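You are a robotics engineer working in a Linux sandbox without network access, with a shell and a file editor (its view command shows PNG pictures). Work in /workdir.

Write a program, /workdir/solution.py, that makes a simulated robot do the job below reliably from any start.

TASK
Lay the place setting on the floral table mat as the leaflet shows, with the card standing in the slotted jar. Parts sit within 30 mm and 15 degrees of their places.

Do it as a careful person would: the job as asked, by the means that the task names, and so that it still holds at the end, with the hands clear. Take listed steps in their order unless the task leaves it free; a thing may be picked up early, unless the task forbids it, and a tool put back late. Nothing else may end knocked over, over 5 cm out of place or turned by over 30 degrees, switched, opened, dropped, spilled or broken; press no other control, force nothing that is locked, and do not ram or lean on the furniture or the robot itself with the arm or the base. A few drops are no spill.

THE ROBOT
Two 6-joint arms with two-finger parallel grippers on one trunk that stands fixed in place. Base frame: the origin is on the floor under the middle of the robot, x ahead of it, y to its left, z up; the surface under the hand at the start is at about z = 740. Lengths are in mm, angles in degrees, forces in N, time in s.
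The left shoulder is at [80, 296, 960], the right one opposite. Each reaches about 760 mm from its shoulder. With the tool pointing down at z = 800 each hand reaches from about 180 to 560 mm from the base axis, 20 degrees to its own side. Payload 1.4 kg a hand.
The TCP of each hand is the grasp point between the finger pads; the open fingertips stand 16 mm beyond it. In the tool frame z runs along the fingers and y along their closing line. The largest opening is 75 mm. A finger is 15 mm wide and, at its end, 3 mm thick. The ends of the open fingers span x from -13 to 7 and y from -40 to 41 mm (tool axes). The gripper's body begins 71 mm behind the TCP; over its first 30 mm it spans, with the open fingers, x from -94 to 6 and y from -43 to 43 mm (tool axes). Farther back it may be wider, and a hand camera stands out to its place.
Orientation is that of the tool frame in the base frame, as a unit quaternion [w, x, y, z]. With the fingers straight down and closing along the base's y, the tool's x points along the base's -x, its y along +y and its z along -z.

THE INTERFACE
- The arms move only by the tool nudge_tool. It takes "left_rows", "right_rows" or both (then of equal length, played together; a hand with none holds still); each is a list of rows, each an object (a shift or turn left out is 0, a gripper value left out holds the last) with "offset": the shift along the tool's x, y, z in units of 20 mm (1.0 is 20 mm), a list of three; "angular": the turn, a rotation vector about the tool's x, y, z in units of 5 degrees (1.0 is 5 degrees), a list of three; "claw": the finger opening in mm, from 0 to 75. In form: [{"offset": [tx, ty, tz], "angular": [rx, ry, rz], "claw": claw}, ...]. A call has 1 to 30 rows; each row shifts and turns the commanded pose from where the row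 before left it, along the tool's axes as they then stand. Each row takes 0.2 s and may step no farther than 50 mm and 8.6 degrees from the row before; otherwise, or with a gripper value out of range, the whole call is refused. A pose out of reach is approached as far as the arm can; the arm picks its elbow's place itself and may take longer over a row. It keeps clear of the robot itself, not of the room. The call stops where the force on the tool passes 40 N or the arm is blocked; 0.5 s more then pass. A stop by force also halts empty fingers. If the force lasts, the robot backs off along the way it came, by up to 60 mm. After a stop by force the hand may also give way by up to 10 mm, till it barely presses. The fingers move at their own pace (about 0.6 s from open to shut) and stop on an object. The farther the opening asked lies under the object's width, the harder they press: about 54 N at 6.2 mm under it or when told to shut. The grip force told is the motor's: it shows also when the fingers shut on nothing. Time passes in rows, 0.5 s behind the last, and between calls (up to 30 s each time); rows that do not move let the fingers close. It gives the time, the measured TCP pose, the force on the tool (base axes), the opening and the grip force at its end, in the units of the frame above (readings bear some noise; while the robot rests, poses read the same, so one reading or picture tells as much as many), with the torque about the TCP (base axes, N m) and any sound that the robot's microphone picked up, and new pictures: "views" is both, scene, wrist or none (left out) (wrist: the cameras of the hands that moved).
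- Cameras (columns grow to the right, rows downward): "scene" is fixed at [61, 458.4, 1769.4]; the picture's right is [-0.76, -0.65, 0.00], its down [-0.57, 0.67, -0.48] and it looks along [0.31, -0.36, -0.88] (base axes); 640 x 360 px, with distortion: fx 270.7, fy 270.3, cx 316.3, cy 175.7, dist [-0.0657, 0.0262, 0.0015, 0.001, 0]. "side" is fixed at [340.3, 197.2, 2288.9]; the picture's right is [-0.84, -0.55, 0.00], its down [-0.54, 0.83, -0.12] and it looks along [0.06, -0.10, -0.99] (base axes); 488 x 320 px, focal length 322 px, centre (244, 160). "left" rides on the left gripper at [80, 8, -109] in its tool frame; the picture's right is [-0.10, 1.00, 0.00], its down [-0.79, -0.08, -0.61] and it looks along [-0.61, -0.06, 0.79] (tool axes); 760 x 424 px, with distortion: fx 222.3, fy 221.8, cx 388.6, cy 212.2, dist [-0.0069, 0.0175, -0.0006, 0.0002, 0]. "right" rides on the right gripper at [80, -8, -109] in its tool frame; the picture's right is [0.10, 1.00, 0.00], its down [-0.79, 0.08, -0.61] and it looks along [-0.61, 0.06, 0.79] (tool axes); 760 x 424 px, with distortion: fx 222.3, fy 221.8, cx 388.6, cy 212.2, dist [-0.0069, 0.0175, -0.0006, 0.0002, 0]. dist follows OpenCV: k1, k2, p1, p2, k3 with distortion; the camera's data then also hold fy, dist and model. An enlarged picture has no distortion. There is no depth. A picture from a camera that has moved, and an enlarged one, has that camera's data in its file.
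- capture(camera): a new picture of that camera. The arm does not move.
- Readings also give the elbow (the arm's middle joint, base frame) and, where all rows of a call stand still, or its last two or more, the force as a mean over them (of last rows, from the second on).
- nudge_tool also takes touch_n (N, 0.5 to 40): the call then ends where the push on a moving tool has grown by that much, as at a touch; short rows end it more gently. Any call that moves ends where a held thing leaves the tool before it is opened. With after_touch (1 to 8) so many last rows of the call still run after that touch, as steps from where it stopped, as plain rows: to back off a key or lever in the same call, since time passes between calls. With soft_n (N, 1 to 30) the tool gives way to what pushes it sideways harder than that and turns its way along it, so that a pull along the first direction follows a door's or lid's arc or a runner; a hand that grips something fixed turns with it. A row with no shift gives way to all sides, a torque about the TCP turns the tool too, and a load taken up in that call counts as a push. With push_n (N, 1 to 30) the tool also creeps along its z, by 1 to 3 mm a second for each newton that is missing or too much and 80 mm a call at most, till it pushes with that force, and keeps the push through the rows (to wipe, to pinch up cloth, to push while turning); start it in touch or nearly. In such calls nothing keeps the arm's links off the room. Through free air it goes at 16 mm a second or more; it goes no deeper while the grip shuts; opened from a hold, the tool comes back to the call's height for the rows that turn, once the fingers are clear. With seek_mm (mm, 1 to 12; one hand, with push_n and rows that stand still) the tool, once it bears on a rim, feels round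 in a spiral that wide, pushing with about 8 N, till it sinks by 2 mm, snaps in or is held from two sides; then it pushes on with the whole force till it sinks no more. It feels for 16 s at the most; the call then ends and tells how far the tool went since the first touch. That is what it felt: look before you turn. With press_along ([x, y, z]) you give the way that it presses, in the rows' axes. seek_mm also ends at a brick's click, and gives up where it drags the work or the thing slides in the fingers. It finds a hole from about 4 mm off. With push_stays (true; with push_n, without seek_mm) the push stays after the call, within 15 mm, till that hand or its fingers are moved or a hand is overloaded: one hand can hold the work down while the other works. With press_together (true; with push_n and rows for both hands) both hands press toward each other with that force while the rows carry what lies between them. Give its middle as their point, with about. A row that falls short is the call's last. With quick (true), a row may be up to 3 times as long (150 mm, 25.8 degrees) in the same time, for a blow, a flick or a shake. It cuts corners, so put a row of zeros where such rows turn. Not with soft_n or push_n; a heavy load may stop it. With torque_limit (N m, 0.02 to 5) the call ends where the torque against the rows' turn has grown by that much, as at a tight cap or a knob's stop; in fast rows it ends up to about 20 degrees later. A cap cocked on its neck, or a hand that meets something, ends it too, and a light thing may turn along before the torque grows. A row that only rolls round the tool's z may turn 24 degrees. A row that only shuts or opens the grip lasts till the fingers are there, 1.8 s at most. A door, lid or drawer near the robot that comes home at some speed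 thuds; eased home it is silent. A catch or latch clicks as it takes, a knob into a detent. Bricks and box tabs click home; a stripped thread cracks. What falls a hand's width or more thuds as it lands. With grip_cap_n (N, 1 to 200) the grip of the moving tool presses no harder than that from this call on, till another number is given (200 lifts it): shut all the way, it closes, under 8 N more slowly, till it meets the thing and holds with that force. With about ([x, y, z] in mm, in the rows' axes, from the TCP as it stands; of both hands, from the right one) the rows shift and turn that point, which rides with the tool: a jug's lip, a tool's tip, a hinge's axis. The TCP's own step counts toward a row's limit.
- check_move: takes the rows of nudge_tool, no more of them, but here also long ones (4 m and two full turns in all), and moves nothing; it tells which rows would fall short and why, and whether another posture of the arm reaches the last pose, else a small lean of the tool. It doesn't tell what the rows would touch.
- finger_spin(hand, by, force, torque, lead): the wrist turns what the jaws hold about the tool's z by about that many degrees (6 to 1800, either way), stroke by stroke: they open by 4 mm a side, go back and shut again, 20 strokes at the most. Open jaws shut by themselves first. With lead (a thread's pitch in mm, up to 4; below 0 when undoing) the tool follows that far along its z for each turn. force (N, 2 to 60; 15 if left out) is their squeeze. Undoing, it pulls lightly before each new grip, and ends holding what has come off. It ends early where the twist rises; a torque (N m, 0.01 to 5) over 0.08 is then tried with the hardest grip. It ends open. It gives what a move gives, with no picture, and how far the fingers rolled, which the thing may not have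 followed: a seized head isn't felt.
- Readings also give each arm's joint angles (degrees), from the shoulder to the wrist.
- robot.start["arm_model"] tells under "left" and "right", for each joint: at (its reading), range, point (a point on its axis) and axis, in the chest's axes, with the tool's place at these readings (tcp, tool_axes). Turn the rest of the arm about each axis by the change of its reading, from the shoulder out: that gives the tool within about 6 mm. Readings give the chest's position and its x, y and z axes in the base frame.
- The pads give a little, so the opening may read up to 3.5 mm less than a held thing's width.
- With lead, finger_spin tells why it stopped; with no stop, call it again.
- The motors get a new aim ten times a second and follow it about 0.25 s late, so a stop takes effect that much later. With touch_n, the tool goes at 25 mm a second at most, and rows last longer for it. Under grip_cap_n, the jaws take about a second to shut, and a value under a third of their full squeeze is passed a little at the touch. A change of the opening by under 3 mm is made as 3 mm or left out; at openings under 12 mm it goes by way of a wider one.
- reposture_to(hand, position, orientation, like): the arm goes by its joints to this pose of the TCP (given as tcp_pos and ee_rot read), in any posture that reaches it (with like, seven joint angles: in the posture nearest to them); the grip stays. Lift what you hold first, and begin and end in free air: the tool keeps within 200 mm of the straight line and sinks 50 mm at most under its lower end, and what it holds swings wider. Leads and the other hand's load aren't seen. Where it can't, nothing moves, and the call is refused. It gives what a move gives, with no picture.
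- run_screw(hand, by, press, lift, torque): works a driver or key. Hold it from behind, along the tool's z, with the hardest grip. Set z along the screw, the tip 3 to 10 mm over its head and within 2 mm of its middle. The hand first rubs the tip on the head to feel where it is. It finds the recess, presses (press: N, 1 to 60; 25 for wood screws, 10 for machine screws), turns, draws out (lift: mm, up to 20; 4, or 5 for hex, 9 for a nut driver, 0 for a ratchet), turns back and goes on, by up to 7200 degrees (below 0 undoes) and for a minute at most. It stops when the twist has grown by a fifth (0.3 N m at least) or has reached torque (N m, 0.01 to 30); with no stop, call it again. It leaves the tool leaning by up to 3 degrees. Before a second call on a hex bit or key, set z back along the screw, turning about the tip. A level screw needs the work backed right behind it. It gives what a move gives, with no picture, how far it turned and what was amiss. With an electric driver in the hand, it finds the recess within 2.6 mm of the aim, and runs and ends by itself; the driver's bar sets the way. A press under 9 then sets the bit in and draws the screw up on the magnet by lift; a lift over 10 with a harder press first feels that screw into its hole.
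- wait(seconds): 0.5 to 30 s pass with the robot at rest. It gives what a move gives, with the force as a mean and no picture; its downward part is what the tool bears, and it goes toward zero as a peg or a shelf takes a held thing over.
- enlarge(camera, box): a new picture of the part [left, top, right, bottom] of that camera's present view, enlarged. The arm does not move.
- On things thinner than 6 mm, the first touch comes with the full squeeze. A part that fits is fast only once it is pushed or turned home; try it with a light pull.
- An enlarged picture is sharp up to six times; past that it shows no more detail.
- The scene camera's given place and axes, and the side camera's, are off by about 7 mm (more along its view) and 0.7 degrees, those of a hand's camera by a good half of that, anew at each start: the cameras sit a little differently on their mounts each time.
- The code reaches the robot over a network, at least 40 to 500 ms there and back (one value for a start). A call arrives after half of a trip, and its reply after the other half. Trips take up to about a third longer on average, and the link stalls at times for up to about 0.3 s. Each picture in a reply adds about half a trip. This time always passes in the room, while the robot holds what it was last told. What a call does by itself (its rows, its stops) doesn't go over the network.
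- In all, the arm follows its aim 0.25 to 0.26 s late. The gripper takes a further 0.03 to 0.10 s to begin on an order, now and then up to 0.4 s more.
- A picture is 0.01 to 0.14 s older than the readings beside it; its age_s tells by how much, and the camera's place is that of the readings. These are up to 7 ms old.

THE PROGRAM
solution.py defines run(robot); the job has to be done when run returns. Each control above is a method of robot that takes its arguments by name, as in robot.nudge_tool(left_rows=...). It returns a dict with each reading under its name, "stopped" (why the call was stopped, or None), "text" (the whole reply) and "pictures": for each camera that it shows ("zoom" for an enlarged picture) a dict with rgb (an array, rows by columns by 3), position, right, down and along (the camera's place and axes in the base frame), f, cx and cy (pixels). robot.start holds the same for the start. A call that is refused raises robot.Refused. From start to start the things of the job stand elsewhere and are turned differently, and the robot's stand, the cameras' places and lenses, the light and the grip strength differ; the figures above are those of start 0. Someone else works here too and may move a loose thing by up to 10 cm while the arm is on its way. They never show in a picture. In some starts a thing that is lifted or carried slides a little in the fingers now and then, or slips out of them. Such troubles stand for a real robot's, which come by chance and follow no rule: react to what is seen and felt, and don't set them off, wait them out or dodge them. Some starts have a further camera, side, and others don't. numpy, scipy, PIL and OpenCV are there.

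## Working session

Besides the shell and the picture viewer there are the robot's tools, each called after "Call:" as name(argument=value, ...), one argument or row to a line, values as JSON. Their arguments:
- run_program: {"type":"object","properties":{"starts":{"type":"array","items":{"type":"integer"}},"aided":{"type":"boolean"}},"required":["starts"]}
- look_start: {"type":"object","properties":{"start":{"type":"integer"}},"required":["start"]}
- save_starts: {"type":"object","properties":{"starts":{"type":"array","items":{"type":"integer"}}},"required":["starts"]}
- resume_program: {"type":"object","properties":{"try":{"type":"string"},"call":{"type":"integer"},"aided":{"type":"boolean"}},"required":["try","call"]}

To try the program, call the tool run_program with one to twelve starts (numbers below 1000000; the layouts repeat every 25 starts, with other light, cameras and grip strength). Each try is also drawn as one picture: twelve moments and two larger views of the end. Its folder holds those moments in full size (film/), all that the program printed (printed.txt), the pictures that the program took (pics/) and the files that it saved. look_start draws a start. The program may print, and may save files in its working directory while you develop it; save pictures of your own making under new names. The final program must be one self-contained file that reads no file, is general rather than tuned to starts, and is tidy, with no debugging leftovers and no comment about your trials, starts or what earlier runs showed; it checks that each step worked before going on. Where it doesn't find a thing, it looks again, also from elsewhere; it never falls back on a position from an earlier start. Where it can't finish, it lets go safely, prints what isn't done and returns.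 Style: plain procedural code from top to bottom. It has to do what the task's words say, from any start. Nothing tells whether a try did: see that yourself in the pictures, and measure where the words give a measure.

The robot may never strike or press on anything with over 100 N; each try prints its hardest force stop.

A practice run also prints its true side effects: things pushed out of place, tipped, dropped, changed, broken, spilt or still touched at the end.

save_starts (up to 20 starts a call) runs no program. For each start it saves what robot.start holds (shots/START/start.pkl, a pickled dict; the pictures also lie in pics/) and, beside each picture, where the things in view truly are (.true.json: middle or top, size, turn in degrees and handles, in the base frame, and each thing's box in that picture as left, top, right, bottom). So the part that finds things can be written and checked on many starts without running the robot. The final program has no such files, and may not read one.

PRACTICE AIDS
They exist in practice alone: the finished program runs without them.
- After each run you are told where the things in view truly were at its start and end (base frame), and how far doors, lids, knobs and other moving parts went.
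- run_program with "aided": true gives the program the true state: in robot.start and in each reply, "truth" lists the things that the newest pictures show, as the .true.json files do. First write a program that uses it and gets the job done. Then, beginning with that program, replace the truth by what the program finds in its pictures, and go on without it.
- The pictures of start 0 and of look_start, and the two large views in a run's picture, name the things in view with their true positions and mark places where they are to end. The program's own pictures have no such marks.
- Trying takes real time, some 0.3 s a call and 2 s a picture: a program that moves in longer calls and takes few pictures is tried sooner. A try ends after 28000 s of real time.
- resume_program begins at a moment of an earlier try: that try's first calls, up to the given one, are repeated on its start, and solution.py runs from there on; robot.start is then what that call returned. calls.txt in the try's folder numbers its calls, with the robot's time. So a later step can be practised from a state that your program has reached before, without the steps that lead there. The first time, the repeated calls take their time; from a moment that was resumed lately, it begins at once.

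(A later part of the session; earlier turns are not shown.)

```bash
cd /workdir; cat src/10_base.py src/20_room.py src/30_motion.py
```

```text
"""Lay the place setting on the floral mat in the order and at the places that the leaflet shows.

Lengths are in mm and angles in degrees. Poses are 4 x 4 matrices in the base frame, alone or stacked.
A thing's frame has its origin at the middle of its underside, with z up and x along its heading.
"""
from types import SimpleNamespace

import cv2
import numpy as np
from numpy.linalg import inv, norm
from scipy.ndimage import map_coordinates
from scipy.optimize import least_squares, minimize
from scipy.spatial.transform import Rotation

HANDS = ("left", "right")
TABLE = 740.0
MAT_TOP = TABLE + 5
MAT_HALF = np.array([175.0, 230.0])
MAT_LINE = np.array([166.6, 221.0])

# The leaflet's steps: place of each part on the mat (away from the diner, to the left, up).
PLACES = {
    "big plate": (-20, 0, 0),
    "small plate": (-20, 0, 4),
    "bowl": (-20, 0, 8),
    "spoon": (-50, -180, 0),
    "fork": (-48, 180, 0),
    "glass": (120, -170, 0),
    "jar": (120, 170, 0),
    "card": (120, 170, 30),
}
PLATES = ("big plate", "small plate")
CUTLERY = ("spoon", "fork")
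MASS = {"big plate": 0.62, "small plate": 0.35, "bowl": 0.25, "fork": 0.03, "spoon": 0.03, "glass": 0.2, "jar": 0.08,
        "card": 0.0}

S = SimpleNamespace()


class Unfinished(Exception):
    """A step could not be done."""


# ---------------------------------------------------------------- poses

def turn(axis, degrees):
    angle = np.radians(np.asarray(degrees, float))
    pose = np.zeros(angle.shape + (4, 4))
    i, j = (axis + 1) % 3, (axis + 2) % 3
    pose[..., axis, axis] = pose[..., 3, 3] = 1
    pose[..., i, i] = pose[..., j, j] = np.cos(angle)
    pose[..., j, i], pose[..., i, j] = np.sin(angle), -np.sin(angle)
    return pose


def shift(x, y, z):
    offset = np.stack(np.broadcast_arrays(x, y, z), -1)
    pose = np.tile(np.eye(4), offset.shape[:-1] + (1, 1))
    pose[..., :3, 3] = offset
    return pose


def standing(x, y, z, yaw=0.0):
    return shift(x, y, z) @ turn(2, yaw)


def from_vector(vector):
    """The pose of a shift followed by a rotation vector."""
    pose = shift(*vector[:3])
    pose[:3, :3] = Rotation.from_rotvec(vector[3:6], degrees=True).as_matrix()
    return pose


def to_vector(pose):
    return np.r_[pose[:3, 3], Rotation.from_matrix(pose[:3, :3]).as_rotvec(degrees=True)]


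def apply(pose, points):
    return np.asarray(points, float) @ np.swapaxes(pose[..., :3, :3], -1, -2) + pose[..., None, :3, 3]


def yaw_of(pose):
    return np.degrees(np.arctan2(pose[1, 0], pose[0, 0]))


def wrap(angle, period=360):
    return (angle + period / 2) % period - period / 2


def apart(a, b):
    """The level distance between two poses."""
    return norm(a[..., :2, 3] - b[..., :2, 3], axis=-1)


def grid(*axes):
    return np.stack(np.meshgrid(*axes, indexing="ij"), -1).reshape(-1, len(axes)).astype(float)


def ring(radius, z=0.0, count=36):
    angle = np.linspace(0, 2 * np.pi, count, endpoint=False)
    return np.c_[radius * np.cos(angle), radius * np.sin(angle), np.full(count, z)]


def between(a, b, step):
    """Poses on the straight way from a to b, at most step mm and step / 5 degrees apart."""
    rotation = to_vector(inv(a) @ b)[3:]
    count = int(np.ceil(max(norm(b[:3, 3] - a[:3, 3]) / step, 5 * norm(rotation) / step, 1)))
    return np.array([shift(*(t * (b - a)[:3, 3])) @ a @ from_vector(np.r_[0, 0, 0, t * rotation])
                     for t in np.linspace(0, 1, count + 1)[1:]])


# ---------------------------------------------------------------- arm model

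SIDE = {"left": 1, "right": -1}
LINKS = ((2, (20, 0, 0)), (1, (0, 0, 264)), (1, (-60, 0, 245)), (1, (0, 0, 74)), (0, (0, 0, 0)), (2, (44, 0, 166.3)))
JOINT_LOW = np.array([-125, -45, 27, -85, -85, -115])
JOINT_HIGH = np.array([125, 112, 152, 85, 85, 115])
ARM_WEIGHTS = ((1, 1.2, (0, 0, -132)), (2, 1.0, (30, 0, -122)), (3, 0.8, (0, 0, -18)), (5, 0.8, (-35, 0, -100)))
SERVO_GIVE = np.degrees(1 / np.array([80, 80, 80, 10, 10, 10]))
SERVO_FRICTION = np.array([0.12, 0.38, 0.15, 0.25, 0.2, 0.18])

# What the motors do not tell: joint offsets, pose of the arm's foot, pose of the camera on the hand, sag.
ERROR_MEAN = np.r_[np.zeros(10), -1.1, np.zeros(7), 0.04, 0.04, 0.2, 0.6]
ERROR_SPREAD = np.r_[0.6, 0.6, 0.6, 3, 2.5, 3, 12, 5, 3, 0.3, 0.4, 0.2, 3, 3, 4, 0.3, 0.3, 0.1, 0.02, 0.04, 0.2, 0.4]
BACKLASH = np.array([0, 0.01, 0.01, 0.15, 0.08, 0.08])


def foot(hand, error=None):
    pose = shift(60, 300 * SIDE[hand], 960)
    return pose if error is None else pose @ from_vector(error[6:12])


def chain(joints):
    """The frame at the end of each link, from the arm's foot."""
    frames = [np.eye(4)]
    for index, (axis, length) in enumerate(LINKS):
        frames.append(frames[-1] @ turn(axis, joints[..., index]) @ shift(*length))
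    return frames[1:]


def solve_joints(tool):
    """Joint angles for a tool pose given from the arm's foot. Out of reach the elbow comes out straight."""
    wrist = tool[..., :3, 3] - 44 * tool[..., :3, 0] - 166.3 * tool[..., :3, 2]
    swing = np.degrees(np.arctan2(wrist[..., 1], wrist[..., 0]))
    local = turn(2, -swing) @ tool
    pitch = np.arctan2(local[..., 0, 2], local[..., 2, 2]) % (2 * np.pi)
    out = np.hypot(wrist[..., 0], wrist[..., 1]) - 20 - 74 * np.sin(pitch)
    up = wrist[..., 2] - 74 * np.cos(pitch)
    upper, fore = 264, np.hypot(60, 245)
    bend = np.arccos(np.clip((out ** 2 + up ** 2 - upper ** 2 - fore ** 2) / (2 * upper * fore), -1, 1))
    shoulder = np.arctan2(out, up) - np.arctan2(fore * np.sin(bend), upper + fore * np.cos(bend))
    elbow = bend + np.arctan2(60, 245)
    lean = -np.arcsin(np.clip(local[..., 1, 2], -1, 1))
    roll = np.arctan2(local[..., 1, 0], local[..., 1, 1])
    return np.degrees(np.stack([np.radians(swing), shoulder, elbow, pitch - shoulder - elbow, lean, roll], -1))


def weight_torque(frames, weights):
    """The torque on each joint from weights, each given as the link that bears it, its mass and its centre."""
    torque = np.zeros(frames[-1].shape[:-2] + (6,))
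    for link, mass, centre in weights:
        for index in range(1, link + 1):
            lever = (frames[link] @ np.r_[centre, 1])[..., :3] - frames[index - 1][..., :3, 3]
            axis = frames[index][..., :3, LINKS[index][0]]
            torque[..., index] += 9.81e-3 * mass * (axis[..., 1] * lever[..., 0] - axis[..., 0] * lever[..., 1])
    return torque


def load_weights(hand):
    if S.load is None or S.load.hand != hand:
        return ()
    return ((5, MASS[S.load.name], S.load.pose[:3, 3]),)


def joint_error(hand, joints, error):
    """True minus read joint angles: offset, sag under the weight of arm and load, and play."""
    torque = weight_torque(chain(joints), ARM_WEIGHTS + load_weights(hand))
    return error[:6] + np.r_[0, error[18:22], 0.2] * torque + BACKLASH * np.tanh(torque / 0.05)


def true_tool(hand, joints, error=None):
    """Where the tool really is at these read joint angles."""
    error = S.error[hand] if error is None else error
    return foot(hand, error) @ chain(joints + joint_error(hand, joints, error))[-1]


def true_camera(hand, joints, error=None):
    error = S.error[hand] if error is None else error
    return true_tool(hand, joints, error) @ from_vector(error[12:18]) @ S.mount[hand]


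def joints_for(hand, tool):
    """The read joint angles at which the tool really has this pose."""
    joints = solve_joints(inv(foot(hand, S.error[hand])) @ tool)
    return joints - joint_error(hand, joints, S.error[hand])


def joint_margin(joints):
    return np.minimum(joints - JOINT_LOW, JOINT_HIGH - joints).min(-1)


# ---------------------------------------------------------------- shapes and clearance

PLATFORM_FRONT = 165.0
# Round things: a profile of (radius, height) and its half thickness.
PROFILES = {
    "big plate": (((0, 2), (88, 2), (133, 18)), 2),
    "small plate": (((0, 2), (68, 2), (103, 18)), 2),
    "big riser": (((0, 15), (52, 15)), 15),
    "small riser": (((0, 15), (42, 15)), 15),
    "bowl": (((0, 3), (26, 3), (47, 24), (58, 46), (64, 65)), 2.5),
    "glass": (((0, 2), (29, 2), (29, 50), (29, 98)), 2),
    "jar": (((0, 20), (0, 22)), 23),
}
# Other things: boxes from their low to their high corner.
BOXES = {
    "fork": (((-97, -6.5, 0), (30, 6.5, 13)), ((30, -13, 0), (98, 13, 10))),
    "spoon": (((-96, -6.5, 0), (32, 6.5, 13)), ((32, -20, 0), (97, 20, 12))),
    "card": (((-1, -40, 0), (1, 40, 55)),),
    "block": (((-20, -50, 0), (20, 50, 20)),),
    "rest": (((-50, -85, 0), (50, 85, 8)), ((-50, -85, 0), (50, -60, 18)), ((-50, 60, 0), (50, 85, 18))),
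    "mat": (((-175, -230, -5), (175, 230, 0)),),
    "table": (((-220, -625, -40), (480, 625, 0)),),
    "trunk": (((-110, -436, 798), (PLATFORM_FRONT, 436, 862)), ((-110, -100, 0), (110, 100, 800))),
    "walls": (((-900, 640, -900), (900, 999, 900)), ((495, -999, -900), (999, 999, 900))),
    "unseen": (((-400, -700, 0), (500, 700, 110)), ((205, -320, 0), (500, 320, 280))),
    "leaflet": (((0, -210, 0), (300, 210, 265)),),
}
SUPPORTS = ("table", "mat")
# What a part may stand on or in, and how far above that thing's underside.
STANDS = {"big plate": {"big riser": 30}, "small plate": {"small riser": 30, "big plate": 4}, "bowl": {"small plate": 4},
          "card": {"block": 7, "jar": 30}}
LEAFLET_LEAN = 27.0
FAR = 40.0


def bounds(name):
    """The low and the high corner of a thing, in its own frame."""
    if name in PROFILES:
        (radius, height), thickness = PROFILES[name][0][-1], PROFILES[name][1]
        return np.array([-radius - thickness, -radius - thickness, 0]), np.array([radius, radius, height]) + thickness
    return np.min(BOXES[name], axis=(0, 1)), np.max(BOXES[name], axis=(0, 1))


def distance_to(name, local):
    """Distance to a thing from points in its own frame; negative inside it and under a rim."""
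    if name in PROFILES:
        profile, thickness = PROFILES[name]
        radius, height = np.hypot(local[..., 0], local[..., 1]), local[..., 2]
        nearest = np.inf
        for (r0, z0), (r1, z1) in zip(profile, profile[1:] + ((profile[-1][0], thickness - 0.1),)):
            t = np.clip(((radius - r0) * (r1 - r0) + (height - z0) * (z1 - z0)) / ((r1 - r0) ** 2 + (z1 - z0) ** 2), 0, 1)
            nearest = np.minimum(nearest, np.hypot(radius - r0 - t * (r1 - r0), height - z0 - t * (z1 - z0)))
        under = (radius < profile[-1][0]) & (height > 0) & (height < np.interp(radius, *zip(*profile)))
        return np.where(under, -nearest, nearest) - thickness
    beyond = [np.maximum(np.array(low) - local, local - np.array(high)) for low, high in BOXES[name]]
    if name == "leaflet":
        beyond[0][..., 0] = -local @ turn(1, LEAFLET_LEAN)[:3, 0]
    return np.min([norm(np.maximum(b, 0), axis=-1) + np.minimum(b.max(-1), 0) for b in beyond], axis=0)


def surface_points(name):
    """Points that outline a thing, in its own frame."""
    if name == "jar":
        return np.vstack([ring(15, 0, 8), ring(23, 21, 12), ring(15, 43, 8)])
    if name in PROFILES:
        profile, thickness = PROFILES[name]
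        return np.vstack([ring(r + thickness, max(z - thickness, 0), 8 + int(r / 4)) for r, z in profile[1:]])
    return np.vstack([grid(*[np.linspace(a, b, 2 + int((b - a) / 25)) for a, b in zip(low, high)])
                      for low, high in BOXES[name]])


def finger_points(opening, side):
    outline = np.array([(7, 16), (-4, 16), (7, 6), (-12, 6), (7, -5), (-21, -5), (7, -17), (-29, -17), (7, -30),
                        (-40, -30), (7, -43), (-25, -43), (-58, -43), (7, -57), (-25, -57), (-60, -57), (-94, -52)])
    inner = np.full(len(outline), opening / 2)
    return np.vstack([np.c_[outline[:, 0], side * y, outline[:, 1]] for y in (inner, inner + 3 + 0.3 * (16 - outline[:, 1]))])


def hand_balls(opening):
    """The hand as balls (x, y, z, radius) in the tool frame; away from the fingertips they include a margin."""
    fingers = np.vstack([finger_points(opening, side) for side in (-1, 1)])
    rail = grid((-91, -60, -28, 3), (-42, -14, 14, 42), (-68, -84))
    rest = [(-44, 0, -110, 34), (-44, 0, -140, 34), (-44, 0, -170, 36), (-82, 0, -98, 16),
            (10, 0, -124, 14), (35, 0, -124, 14), (60, 0, -124, 14), (86, 0, -116, 18)]
    return np.vstack([np.c_[fingers, np.clip(-fingers[:, 2] / 30, 0, 2)], np.c_[rail, np.full(len(rail), 5)], rest])


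def arm_balls(hand, joints, opening):
    """Centres and radii of balls round the hand, what it holds, the wrist and the forearm."""
    error = S.error[hand]
    frames = [foot(hand, error) @ frame for frame in chain(joints + joint_error(hand, joints, error))]
    balls = hand_balls(opening)
    if S.load and S.load.hand == hand:
        points = apply(S.load.pose, surface_points(S.load.name))
        balls = np.vstack([balls, np.c_[points, np.zeros(len(points))]])
    elbow, wrist = frames[1][..., None, :3, 3], frames[2][..., None, :3, 3]
    forearm = elbow + np.array([0, 0.3, 0.55, 0.8, 1])[:, None] * (wrist - elbow)
    centres = [apply(frames[5], balls[:, :3]), apply(frames[3], [(-58, 0, 0), (35, 0, -35)]), forearm]
    return np.concatenate(centres, -2), np.r_[balls[:, 3], 50, 34, 55, 50, 45, 45, 48]


def room_distance(points, names, radii=0.0):
    """Distance from balls to the named things, up to FAR."""
    radii = np.broadcast_to(radii, points.shape[:-1])
    nearest = np.full(points.shape[:-1], FAR)
    for name in names:
        low, high = bounds(name)
        local = (points - S.things[name][:3, 3]) @ S.things[name][:3, :3]
        near = (np.abs(local - (low + high) / 2) - (high - low) / 2).max(-1) < FAR + radii
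        nearest[near] = np.minimum(nearest[near], distance_to(name, local[near]) - radii[near])
    return nearest


def all_but(*names):
    return [name for name in S.things if name not in names]


def ground(point):
    """The height of the mat or the table under a point."""
    return MAT_TOP if (np.abs(apply(inv(S.things["mat"]), [point])[0, :2]) < MAT_HALF).all() else TABLE


def clearance(hand, joints, opening, names):
    """How far the arm stays from the named things and from the other arm."""
    centres, radii = arm_balls(hand, joints, opening)
    other = HANDS[hand == "left"]
    others, sizes = arm_balls(other, parked(other), 0)
    big, large = radii > 20, sizes > 20
    gaps = norm(centres[..., big, None, :] - others[large], axis=-1) - radii[big, None] - sizes[large]
    return np.minimum(room_distance(centres, names, radii).min(-1), gaps.min((-1, -2), initial=np.inf) - 40)


# ---------------------------------------------------------------- moving

def parked(hand):
    return np.array([25.0 * SIDE[hand], -12, 108, 72, 0, 0])


def read_joints(hand):
    """The joint angles that belong to the last read tool pose."""
    w, x, y, z = S.reading[hand + "_ee_rot"]
    tool = shift(*S.reading[hand + "_tcp_pos"])
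    tool[:3, :3] = Rotation.from_quat([x, y, z, w]).as_matrix()
    return solve_joints(inv(foot(hand)) @ tool)


def tool_now(hand):
    return true_tool(hand, read_joints(hand))


def opening_now(hand):
    return max(S.reading[hand + "_opening"], 0.0)


def sag(hand, joints):
    """By how much the load pulls the joints from their command."""
    return SERVO_GIVE * weight_torque(chain(joints), load_weights(hand))


def regain(hand):
    """After a stop, make the command known again by ordering the pose that holds the hand where it is."""
    for each in HANDS:
        S.aim[each] = S.command[each] = read_joints(each)
    command = S.aim[hand] - sag(hand, S.aim[hand])
    pose = foot(hand) @ chain(command)[-1]
    try:
        S.reading = S.robot.reposture_to(hand=hand, position=pose[:3, 3].tolist(), like=list(S.reading[hand + "_joint angles"]),
                                         orientation=np.roll(Rotation.from_matrix(pose[:3, :3]).as_quat(), 1).tolist())
        S.command[hand] = command
    except S.robot.Refused:
        pass


def send(hand, rows, **options):
    """Play rows on one hand. False if the arm was stopped."""
    for first in range(0, len(rows), 30):
        S.reading = S.robot.nudge_tool(**{hand + "_rows": rows[first:first + 30]}, **options)
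        if S.reading["stopped"]:
            regain(hand)
            return False
    return True


def follow(hand, joints, opening=None, trim=0.0, **options):
    """Go through these joint angles. The command makes up for the load and for friction, and ends with the trim."""
    joints = np.vstack([S.aim[hand], joints])
    slack = [S.slack[hand]]
    for step in np.diff(joints, axis=0):
        slack.append(np.clip(slack[-1] + 2 * step, -SERVO_FRICTION, SERVO_FRICTION))
    commands = joints - sag(hand, joints) + slack
    blend = np.minimum(np.arange(len(joints)) / min(len(joints) - 1, 3), 1)[:, None]
    commands += (1 - blend) * (S.command[hand] - commands[0]) + blend * trim
    corners = chain(commands)[-1]
    poses = np.concatenate([corners[:1]] + [between(a, b, 42) for a, b in zip(corners, corners[1:])])
    steps = [to_vector(step) for step in inv(poses[:-1]) @ poses[1:]]
    rows = [{"offset": (step[:3] / 20).tolist(), "angular": (step[3:] / 5).tolist()} for step in steps]
    if opening is not None:
        rows[0]["claw"] = float(opening)
    S.aim[hand], S.command[hand], S.slack[hand], S.trim[hand] = joints[-1], commands[-1], slack[-1], trim
    return send(hand, rows, **options)


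def stay(hand, rows, trim=0.0):
    return follow(hand, np.tile(S.aim[hand], (rows, 1)), trim=trim)


def aim_miss(hand):
    """Where the aim lies from the tool: shift and turn in the tool's axes."""
    return to_vector(inv(tool_now(hand)) @ true_tool(hand, S.aim[hand]))


def settle(hand, tolerance=1.5, tries=4):
    """Take up what the soft joints leave between the aim and the tool."""
    for _ in range(tries):
        miss = aim_miss(hand)
        if norm(miss[:3]) < tolerance and norm(miss[3:]) < 0.8:
            break
        behind = S.aim[hand] - read_joints(hand)
        S.slack[hand] = np.clip(S.slack[hand] + behind, -SERVO_FRICTION, SERVO_FRICTION)
        if not stay(hand, 2, np.clip(S.trim[hand] + 0.7 * behind, -4, 4)):
            return False
    return True


def glide(hand, tool, step=10, **options):
    """Move the tool straight to a true pose."""
    return follow(hand, joints_for(hand, between(true_tool(hand, S.aim[hand]), tool, step)), **options)


def set_fingers(hand, opening, **options):
    send(hand, [{"claw": float(opening)}], **options)
    return opening_now(hand)


def joint_line(a, b):
    return np.linspace(a, b, 2 + int(np.abs(b - a).max() / 1.5))


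def paced(path):
    """Joint angles along a path in steps that fit one row; slower, and gentle at the ends, with a load."""
    poses = chain(path)[-1]
    steps = np.array([to_vector(step) for step in inv(poses[:-1]) @ poses[1:]])
    rows = np.r_[0, np.cumsum(np.maximum(norm(steps[:, :3], axis=1) / 38, norm(steps[:, 3:], axis=1) / 7.6))]
    share = np.linspace(0, 1, int(rows[-1] * (2.2 if S.load else 1)) + 2)[1:]
    share = (1 - np.cos(np.pi * share)) / 2 if S.load else share
    return np.stack([np.interp(share * rows[-1], rows, joint) for joint in path.T], -1)


def raised(hand, joints, height):
    """Joint angles with the tool higher up and, where that is out of reach, nearer."""
    tool = true_tool(hand, joints)
    inward = foot(hand)[:2, 3] - tool[:2, 3]
    for back in (0, 30, 70):
        higher = joints_for(hand, shift(*(back * inward / norm(inward)), height) @ tool)
        if joint_margin(higher) > 0:
            return higher
    return np.clip(higher, JOINT_LOW, JOINT_HIGH)


def routes(hand, start, goal):
    """Ways between two postures, each as a list of paths: first those that keep a load level, lower before higher."""
    if S.load:
        first, last = true_tool(hand, np.array([start, goal])) @ S.load.pose
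        for up, down, out in ((0, 0, 0), (25, 25, 0), (0, 0, 50), (25, 25, 50), (60, 0, 0), (0, 60, 0), (60, 60, 0),
                              (60, 60, 50), (110, 110, 0)):
            a, b = shift(0, 0, up) @ first, shift(0, 0, down) @ last
            across = np.concatenate([a[None], between(a, b, 12)])
            across[:, 0, 3] += out * np.sin(np.linspace(0, np.pi, len(across)))
            pieces = [np.concatenate([first[None], between(first, a, 12)]), across, np.concatenate([b[None], between(b, last, 12)])]
            paths = [joints_for(hand, piece @ inv(S.load.pose)) for piece in pieces if norm(piece[0] - piece[-1]) > 0]
            if paths and joint_margin(np.vstack(paths)).min() > -1:
                yield paths
    yield [joint_line(start, goal)]
    middle = np.array([(start[0] + goal[0]) / 2, 5, 90, 65, 0, 0])
    heights = ((0, 25), (25, 0), (25, 25), (0, 60), (60, 0), (60, 60), (0, 120), (120, 0), (120, 120))
    for up, down, via in [(*pair, []) for pair in heights] + [(height, height, [middle]) for height in (0, 50, 120) if not S.load]:
        corners = [start, raised(hand, start, up), *via, raised(hand, goal, down), goal]
        yield [joint_line(a, b) for a, b in zip(corners, corners[1:])]


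def find_way(hand, start, goal, opening):
    """The first clear way between two postures, in steps of one row, or None."""
    ends = clearance(hand, np.array([start, goal]), opening, S.things)
    for paths in routes(hand, start, goal):
        checked = np.vstack(paths)
        places = chain(checked)[-1][:, :3, 3]
        needed = np.min([end - 1 + 0.15 * norm(places - places[index], axis=1) for end, index in zip(ends, (0, -1))], axis=0)
        if (clearance(hand, checked, opening, S.things) >= np.minimum(needed, 14 if S.load else 18)).all():
            return np.vstack([paced(path) for path in paths])
    return None


def travel(hand, goal, opening=None):
    """Take the hand to these joint angles, with the other hand out of the way."""
    other = HANDS[hand == "left"]
    if S.working == other:
        park(other)
    S.working = hand
    way = find_way(hand, S.aim[hand], goal, max(opening_now(hand), opening or 0))
    if way is None or not follow(hand, way, opening):
        return False
    if norm(aim_miss(hand)[:3]) > 15:
        regain(hand)
        return follow(hand, paced(joint_line(S.aim[hand], goal))) and norm(aim_miss(hand)[:3]) < 15
    return True


def park(hand):
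    S.working = None
    for _ in range(3):
        if np.abs(S.aim[hand] - parked(hand)).max() < 1 or travel(hand, parked(hand)):
            break
        follow(hand, paced(joint_line(S.aim[hand], raised(hand, S.aim[hand], 40))))
    S.working = None
```

```bash
cd /workdir; cat src/40_camera.py src/45_look.py
```

```text
# ---------------------------------------------------------------- cameras

def given_pose(picture):
    pose = shift(*picture["position"])
    pose[:3, :3] = Rotation.from_matrix(np.c_[picture["right"], picture["down"], picture["along"]]).as_matrix()
    return pose


def to_pixels(lens, local):
    """Pixel coordinates of points given in the camera's frame."""
    depth = np.maximum(local[..., 2], 1.0)
    x, y = np.clip(local[..., 0] / depth, -3, 3), np.clip(local[..., 1] / depth, -3, 3)
    k1, k2, p1, p2, k3 = lens.get("dist", np.zeros(5))
    r2 = x * x + y * y
    gain = 1 + r2 * (k1 + r2 * (k2 + r2 * k3))
    u = x * gain + 2 * p1 * x * y + p2 * (r2 + 2 * x * x)
    v = y * gain + 2 * p2 * x * y + p1 * (r2 + 2 * y * y)
    return np.stack([lens["cx"] + lens["f"] * u, lens["cy"] + lens.get("fy", lens["f"]) * v], -1)


def project(view, points):
    return to_pixels(view.lens, (points - view.pose[:3, 3]) @ view.pose[:3, :3])


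def free_mask(hand, lens, opening):
    """Which pixels the hand's own fingers and body leave free."""
    mask = np.ones(lens["rgb"].shape[:2], np.uint8)
    mount = inv(from_vector(S.error[hand][12:18]) @ S.mount[hand])
    fingers = [finger_points(opening, side) for side in (-1, 1)]
    parts = [finger[finger[:, 0] > -45] for finger in fingers] + [finger[finger[:, 2] < -35] for finger in fingers]
    for part in parts + [grid((-94, 8), (-46, 46), (-62, -87)), grid((-73, -15), (-29, 29), (-87, -125))]:
        padded = (part[:, None] + grid(*[(-1.5, 1.5)] * 3)).reshape(-1, 3)
        cv2.fillConvexPoly(mask, cv2.convexHull(to_pixels(lens, apply(mount, padded)).astype(np.int32)), 0)
    return mask


def in_mask(mask, pixels):
    u, v = np.rint(pixels[..., 0]).astype(int), np.rint(pixels[..., 1]).astype(int)
    inside = (u > 1) & (v > 1) & (u < mask.shape[1] - 2) & (v < mask.shape[0] - 2)
    return inside & (mask[np.where(inside, v, 0), np.where(inside, u, 0)] > 0)


def take_view(hand, points=None):
    """A picture from the hand's camera, enlarged round the points if there are any."""
    if points is None:
        lens = S.robot.capture(camera=hand)["pictures"][hand]
    else:
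        size = np.array(S.lens[hand]["rgb"].shape[1::-1])
        pixels = np.clip(to_pixels(S.lens[hand], apply(inv(true_camera(hand, read_joints(hand))), points)), 0, size)
        half = size * np.clip((np.ptp(pixels, axis=0) / size).max(), 1 / 6, 1) / 2
        centre = np.clip((pixels.min(0) + pixels.max(0)) / 2, half, size - half)
        box = np.r_[centre - half, centre + half].round().astype(int).tolist()
        lens = S.robot.enlarge(camera=hand, box=box)["pictures"]["zoom"]
    joints = solve_joints(inv(foot(hand)) @ given_pose(lens) @ inv(S.mount[hand]))
    return SimpleNamespace(hand=hand, lens=lens, rgb=lens["rgb"].astype(np.float32), joints=joints,
                           pose=true_camera(hand, joints), free=free_mask(hand, lens, opening_now(hand)))


def sample(image, pixels):
    """Values of an image at pixel coordinates of shape (rows, columns, 2)."""
    return cv2.remap(image, pixels.astype(np.float32), None, cv2.INTER_LINEAR, borderMode=cv2.BORDER_REPLICATE)


def posture_library(hand):
    """A spread of postures from which to pick the ones to look from."""
    random = np.random.default_rng(0)
    joints = random.uniform([-85, -25, 30, 0, -60, -112], [85, 75, 135, 0, 60, 112], (60000, 6))
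    joints[:, 3] = random.uniform(105, 195, len(joints)) - joints[:, 1] - joints[:, 2]
    joints = joints[joint_margin(joints) > 0]
    tool = (foot(hand) @ chain(joints)[-1])[:, :3, 3]
    return joints[(tool[:, 2] > TABLE + 70) & (tool[:, 0] > 170) & (tool[:, 1] * SIDE[hand] > -200)]


def in_sight(hand, cameras, points):
    """For each camera pose, which of the points are in its picture and not behind the hand."""
    pixels = to_pixels(S.lens[hand], apply(inv(cameras), points))
    mask = cv2.erode(free_mask(hand, S.lens[hand], opening_now(hand)), np.ones((15, 15)), borderValue=0)
    mask[:, :70] = mask[:, -70:] = 0
    return in_mask(mask, pixels)


def go_to_cheapest(hand, cost, margin=20):
    """Travel to the cheapest posture of the library that is clear and can be reached."""
    order = np.argsort(cost)[:300]
    postures = S.library[hand][order[np.isfinite(cost[order])]]
    for joints in postures[clearance(hand, postures, opening_now(hand), S.things) > margin][:4]:
        if travel(hand, joints):
            return True
    return False


# ---------------------------------------------------------------- calibration on the mat

def mat_border(half):
    """Points along a rectangle in the mat's frame, and their outward normals."""
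    points, normals = [], []
    for axis in (0, 1):
        for sign in (-1, 1):
            for t in np.linspace(-0.94, 0.94, 24):
                points.append(np.r_[np.roll([sign, t], axis) * half, 0])
                normals.append(np.r_[np.roll([sign, 0], axis), 0])
    return np.array(points), np.array(normals, float)


def paleness(view):
    """High on white and blue, low on wood and on dark things."""
    return np.log(view.rgb[..., 2] + 30)


def locate_mat(view):
    """Coarse search for the mat together with the wrist's offsets, by the mat's pale edge."""
    step = 5.0
    xs, ys = np.arange(60, 760, step), np.arange(-520, 520, step)
    floor = grid(xs, ys, [MAT_TOP]).reshape(len(xs), len(ys), 3)
    kernel = np.zeros(2 * (MAT_HALF / step).astype(int) + 9, np.float32)
    kernel[:], kernel[4:-4, 4:-4], kernel[8:-8, 8:-8] = -1, 1, 0
    pale = cv2.GaussianBlur(paleness(view), (0, 0), 1.5)
    level = np.percentile(pale[view.free > 0], 90) - 0.35
    best = -np.inf
    for offsets in grid(*[(-6, -3, 0, 3, 6)] * 3):
        error = S.error[view.hand] + np.r_[0, 0, 0, offsets, np.zeros(16)]
        view.pose = true_camera(view.hand, view.joints, error)
        pixels = project(view, floor)
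        top = np.clip(sample(pale, pixels) - level, -0.15, 0.15) * in_mask(view.free, pixels)
        score = cv2.filter2D(top.astype(np.float32), -1, kernel, borderType=cv2.BORDER_CONSTANT)
        if score.max() > best:
            best, found = score.max(), (error, floor.reshape(-1, 3)[score.argmax()])
    return found


def find_mat_line(view, mat, window):
    """Rays through the mat's blue border line, and the border points and normals that they belong to."""
    points, normals = mat_border(MAT_LINE)
    steps = np.arange(-window - 15, window + 15.1, 0.25)
    pixels = project(view, apply(mat, points[:, None] + normals[:, None] * steps[:, None]))
    red, pale = sample(np.log(view.rgb[..., 0] + 30), pixels), sample(paleness(view), pixels)
    line = np.minimum(red[:, 40:-80], red[:, 80:-40]) - red[:, 60:-60]
    line = np.minimum(line, 0.5) * (pale[:, 36:-84] - pale[:, 120:] > 0.15) * in_mask(view.free, pixels[:, 120:])
    line *= in_mask(view.free, pixels[:, 36:-84])
    near = np.abs(np.arange(line.shape[1]) - line.argmax(1)[:, None]) <= 14
    weight = np.clip(line - line.max(1, keepdims=True) / 2, 0, None) * near
    found = np.flatnonzero(line.max(1) > 0.06)
    offsets = (weight[found] @ steps[60:-60]) / weight[found].sum(1)
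    rays = apply(inv(view.pose) @ mat, points[found] + normals[found] * offsets[:, None])
    return rays / norm(rays, axis=1, keepdims=True), points[found], normals[found]


def line_misses(camera, mat, rays, points, normals):
    """By how much each ray passes the border line, in mm at a standard range."""
    local = inv(mat) @ camera
    planes = np.cross(points - local[:3, 3], normals[:, [1, 0, 2]] * (1, -1, 0))
    return 300 * ((rays @ local[:3, :3].T) * planes).sum(1) / norm(planes, axis=1)


def fit_arms(views, softness):
    """Fit the errors of the arms that took the views, and the mat's pose, to the border line."""
    hands = sorted({view.hand for view in views})

    def residuals(x):
        mat = standing(x[0], x[1], MAT_TOP, x[2])
        parts = [x[2:3] / 3]
        for hand, error in zip(hands, np.split(x[3:], len(hands))):
            own = [view for view in views if view.hand == hand]
            cameras = true_camera(hand, np.array([view.joints for view in own]), error)
            miss = np.concatenate([line_misses(camera, mat, *view.line) for view, camera in zip(own, cameras)])
            parts += [(error - ERROR_MEAN) / ERROR_SPREAD, 0.4 * miss / (1 + (miss / softness) ** 2) ** 0.35]
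        return np.concatenate(parts)

    mat = S.things["mat"]
    start = np.concatenate([mat[:2, 3], [yaw_of(mat)]] + [S.error[hand] for hand in hands])
    x = least_squares(residuals, start, x_scale=np.r_[10, 10, 1, np.tile(ERROR_SPREAD, len(hands))], max_nfev=6).x
    S.error.update(zip(hands, np.split(x[3:], len(hands))))
    S.things["mat"] = standing(x[0], x[1], MAT_TOP, x[2])
    for view in views:
        view.pose = true_camera(view.hand, view.joints)


def add_calibration_view(view, views):
    """Refit with one more view. False, with nothing changed, if the border line was not found in it."""
    before = dict(S.error), S.things["mat"]
    if not views:
        S.error[view.hand], centre = locate_mat(view)
        S.things["mat"] = shift(*centre)
    view.pose = true_camera(view.hand, view.joints)
    for window, softness in ((22, 6), (6, 2)):
        view.line = find_mat_line(view, S.things["mat"], window)
        fit_arms(views + [view], softness)
    if (np.abs(line_misses(view.pose, S.things["mat"], *view.line)) < 2.5).sum() < 35:
        S.error, S.things["mat"] = before
        return False
    views.append(view)
    return True


def calibrate(hand):
    """Look at the mat from postures that differ as much as they can, and fit the arm's errors. Returns the views."""
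    used, views = [], []
    postures = S.library[hand]
    while len(views) < 8:
        if len(used) >= 14:
            raise Unfinished(f"the {hand} camera does not find the mat")
        if len(views) < 3:
            cameras = true_camera(hand, postures)
            border = apply(S.things["mat"], mat_border(MAT_HALF * (1.05 if views else 1.25))[0][::4])
            share = in_sight(hand, cameras, border).mean(-1)
            steepness = (cameras[:, 2, 3] - MAT_TOP) / norm(cameras[:, :3, 3] - S.things["mat"][:3, 3], axis=1)
        novelty = np.min([norm((postures - old) * [1.5, 1, 1, 1.2, 1.2, 0.6], axis=1) for old in used] or [0], axis=0)
        cost = -250 * np.minimum(share, 0.8 if views else 1) - 100 * np.minimum(steepness, 0.85 if views else 1)
        cost -= np.minimum(novelty, 30 + 25 * len(views))
        if not go_to_cheapest(hand, cost):
            raise Unfinished(f"the {hand} arm cannot get a view of the mat")
        used.append(S.aim[hand])
        add_calibration_view(take_view(hand), views)
    return views


# ---------------------------------------------------------------- looking

def sight(hand, cameras, points):
    """How well each camera pose shows each point: from 0 where it does not to 1 from steep above and close by."""
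    rays = cameras[:, None, :3, 3] - points
    distance = norm(rays, axis=-1)
    steepness = np.clip(rays[..., 2] / distance / 0.85, 0, 1)
    return in_sight(hand, cameras, points) * steepness ** 2 * np.minimum(300 / distance, 1) * np.minimum(distance / 190, 1)


def hidden(eyes, points, names):
    """Which points the named things hide from each eye."""
    rays = eyes[..., None, :] - points
    rays /= norm(rays, axis=-1, keepdims=True)
    steps = np.r_[6:70:7, 70:330:20]
    return room_distance(points[:, None] + rays[..., None, :] * steps[:, None], names).min(-1) < 2


def sweep(hand, points, count):
    """Wide views from high up that between them show the points well."""
    cameras = true_camera(hand, S.library[hand])
    lowest = np.minimum(cameras[:, 2, 3] - 30, true_tool(hand, S.library[hand])[:, 2, 3])
    high = np.flatnonzero(lowest > TABLE + 135)
    chosen = S.random.choice(high, len(high) // 3, replace=False)
    quality = sight(hand, cameras[chosen], points) ** 2
    need, views = np.ones(len(points)), []
    for _ in range(count):
        cost = np.full(len(cameras), np.inf)
        cost[chosen] = -quality @ need
        for view in views:
            cost[chosen] *= np.minimum(norm(cameras[chosen, :3, 3] - view.pose[:3, 3], axis=1) / 120, 1)
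        if go_to_cheapest(hand, cost):
            views.append(take_view(hand))
            need *= 1 - 0.8 * sight(hand, views[-1].pose[None], points)[0] ** 2
    return views


def outline(name, pose, margin):
    """The corners of the box round a thing, widened by the margin."""
    low, high = bounds(name)
    return apply(pose, grid(*zip(low - (margin, margin, 0), high + (margin, margin, 0))))


def look_at(hand, name, earlier):
    """An enlarged view of a thing, from another side than the earlier views; None if the arm finds no place for it."""
    postures = S.library[hand]
    cameras = true_camera(hand, postures)
    points = apply(S.things[name], surface_points(name))
    points = points[::1 + len(points) // 16]
    centre = points.mean(0)
    cost = 150 * (1 - sight(hand, cameras, points).mean(-1)) + norm(postures - S.aim[hand], axis=1) / 15
    rays = cameras[:, :3, 3] - centre
    if name == "card":
        cost += 200 * np.maximum(0.5 - np.abs(rays @ S.things[name][:3, 0]) / norm(rays, axis=1), 0)
    for view in earlier:
        old = view.pose[:3, 3] - centre
        cost += 2 * np.maximum(32 - np.degrees(np.arccos(np.clip(rays @ old / norm(rays, axis=1) / norm(old), -1, 1))), 0)
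    best = np.argsort(cost)[:300]
    blocked = hidden(cameras[best, :3, 3], points, screens(name)).mean(-1)
    cost[best] += 100 * blocked - 100
    return take_view(hand, outline(name, S.things[name], 25)) if go_to_cheapest(hand, cost) else None


def table_points(hand):
    """Points over the half of the table that is on this hand's side."""
    return apply(S.things["table"], grid(np.arange(-170, 451, 77), SIDE[hand] * np.arange(100, 601, 83), [20]))
```

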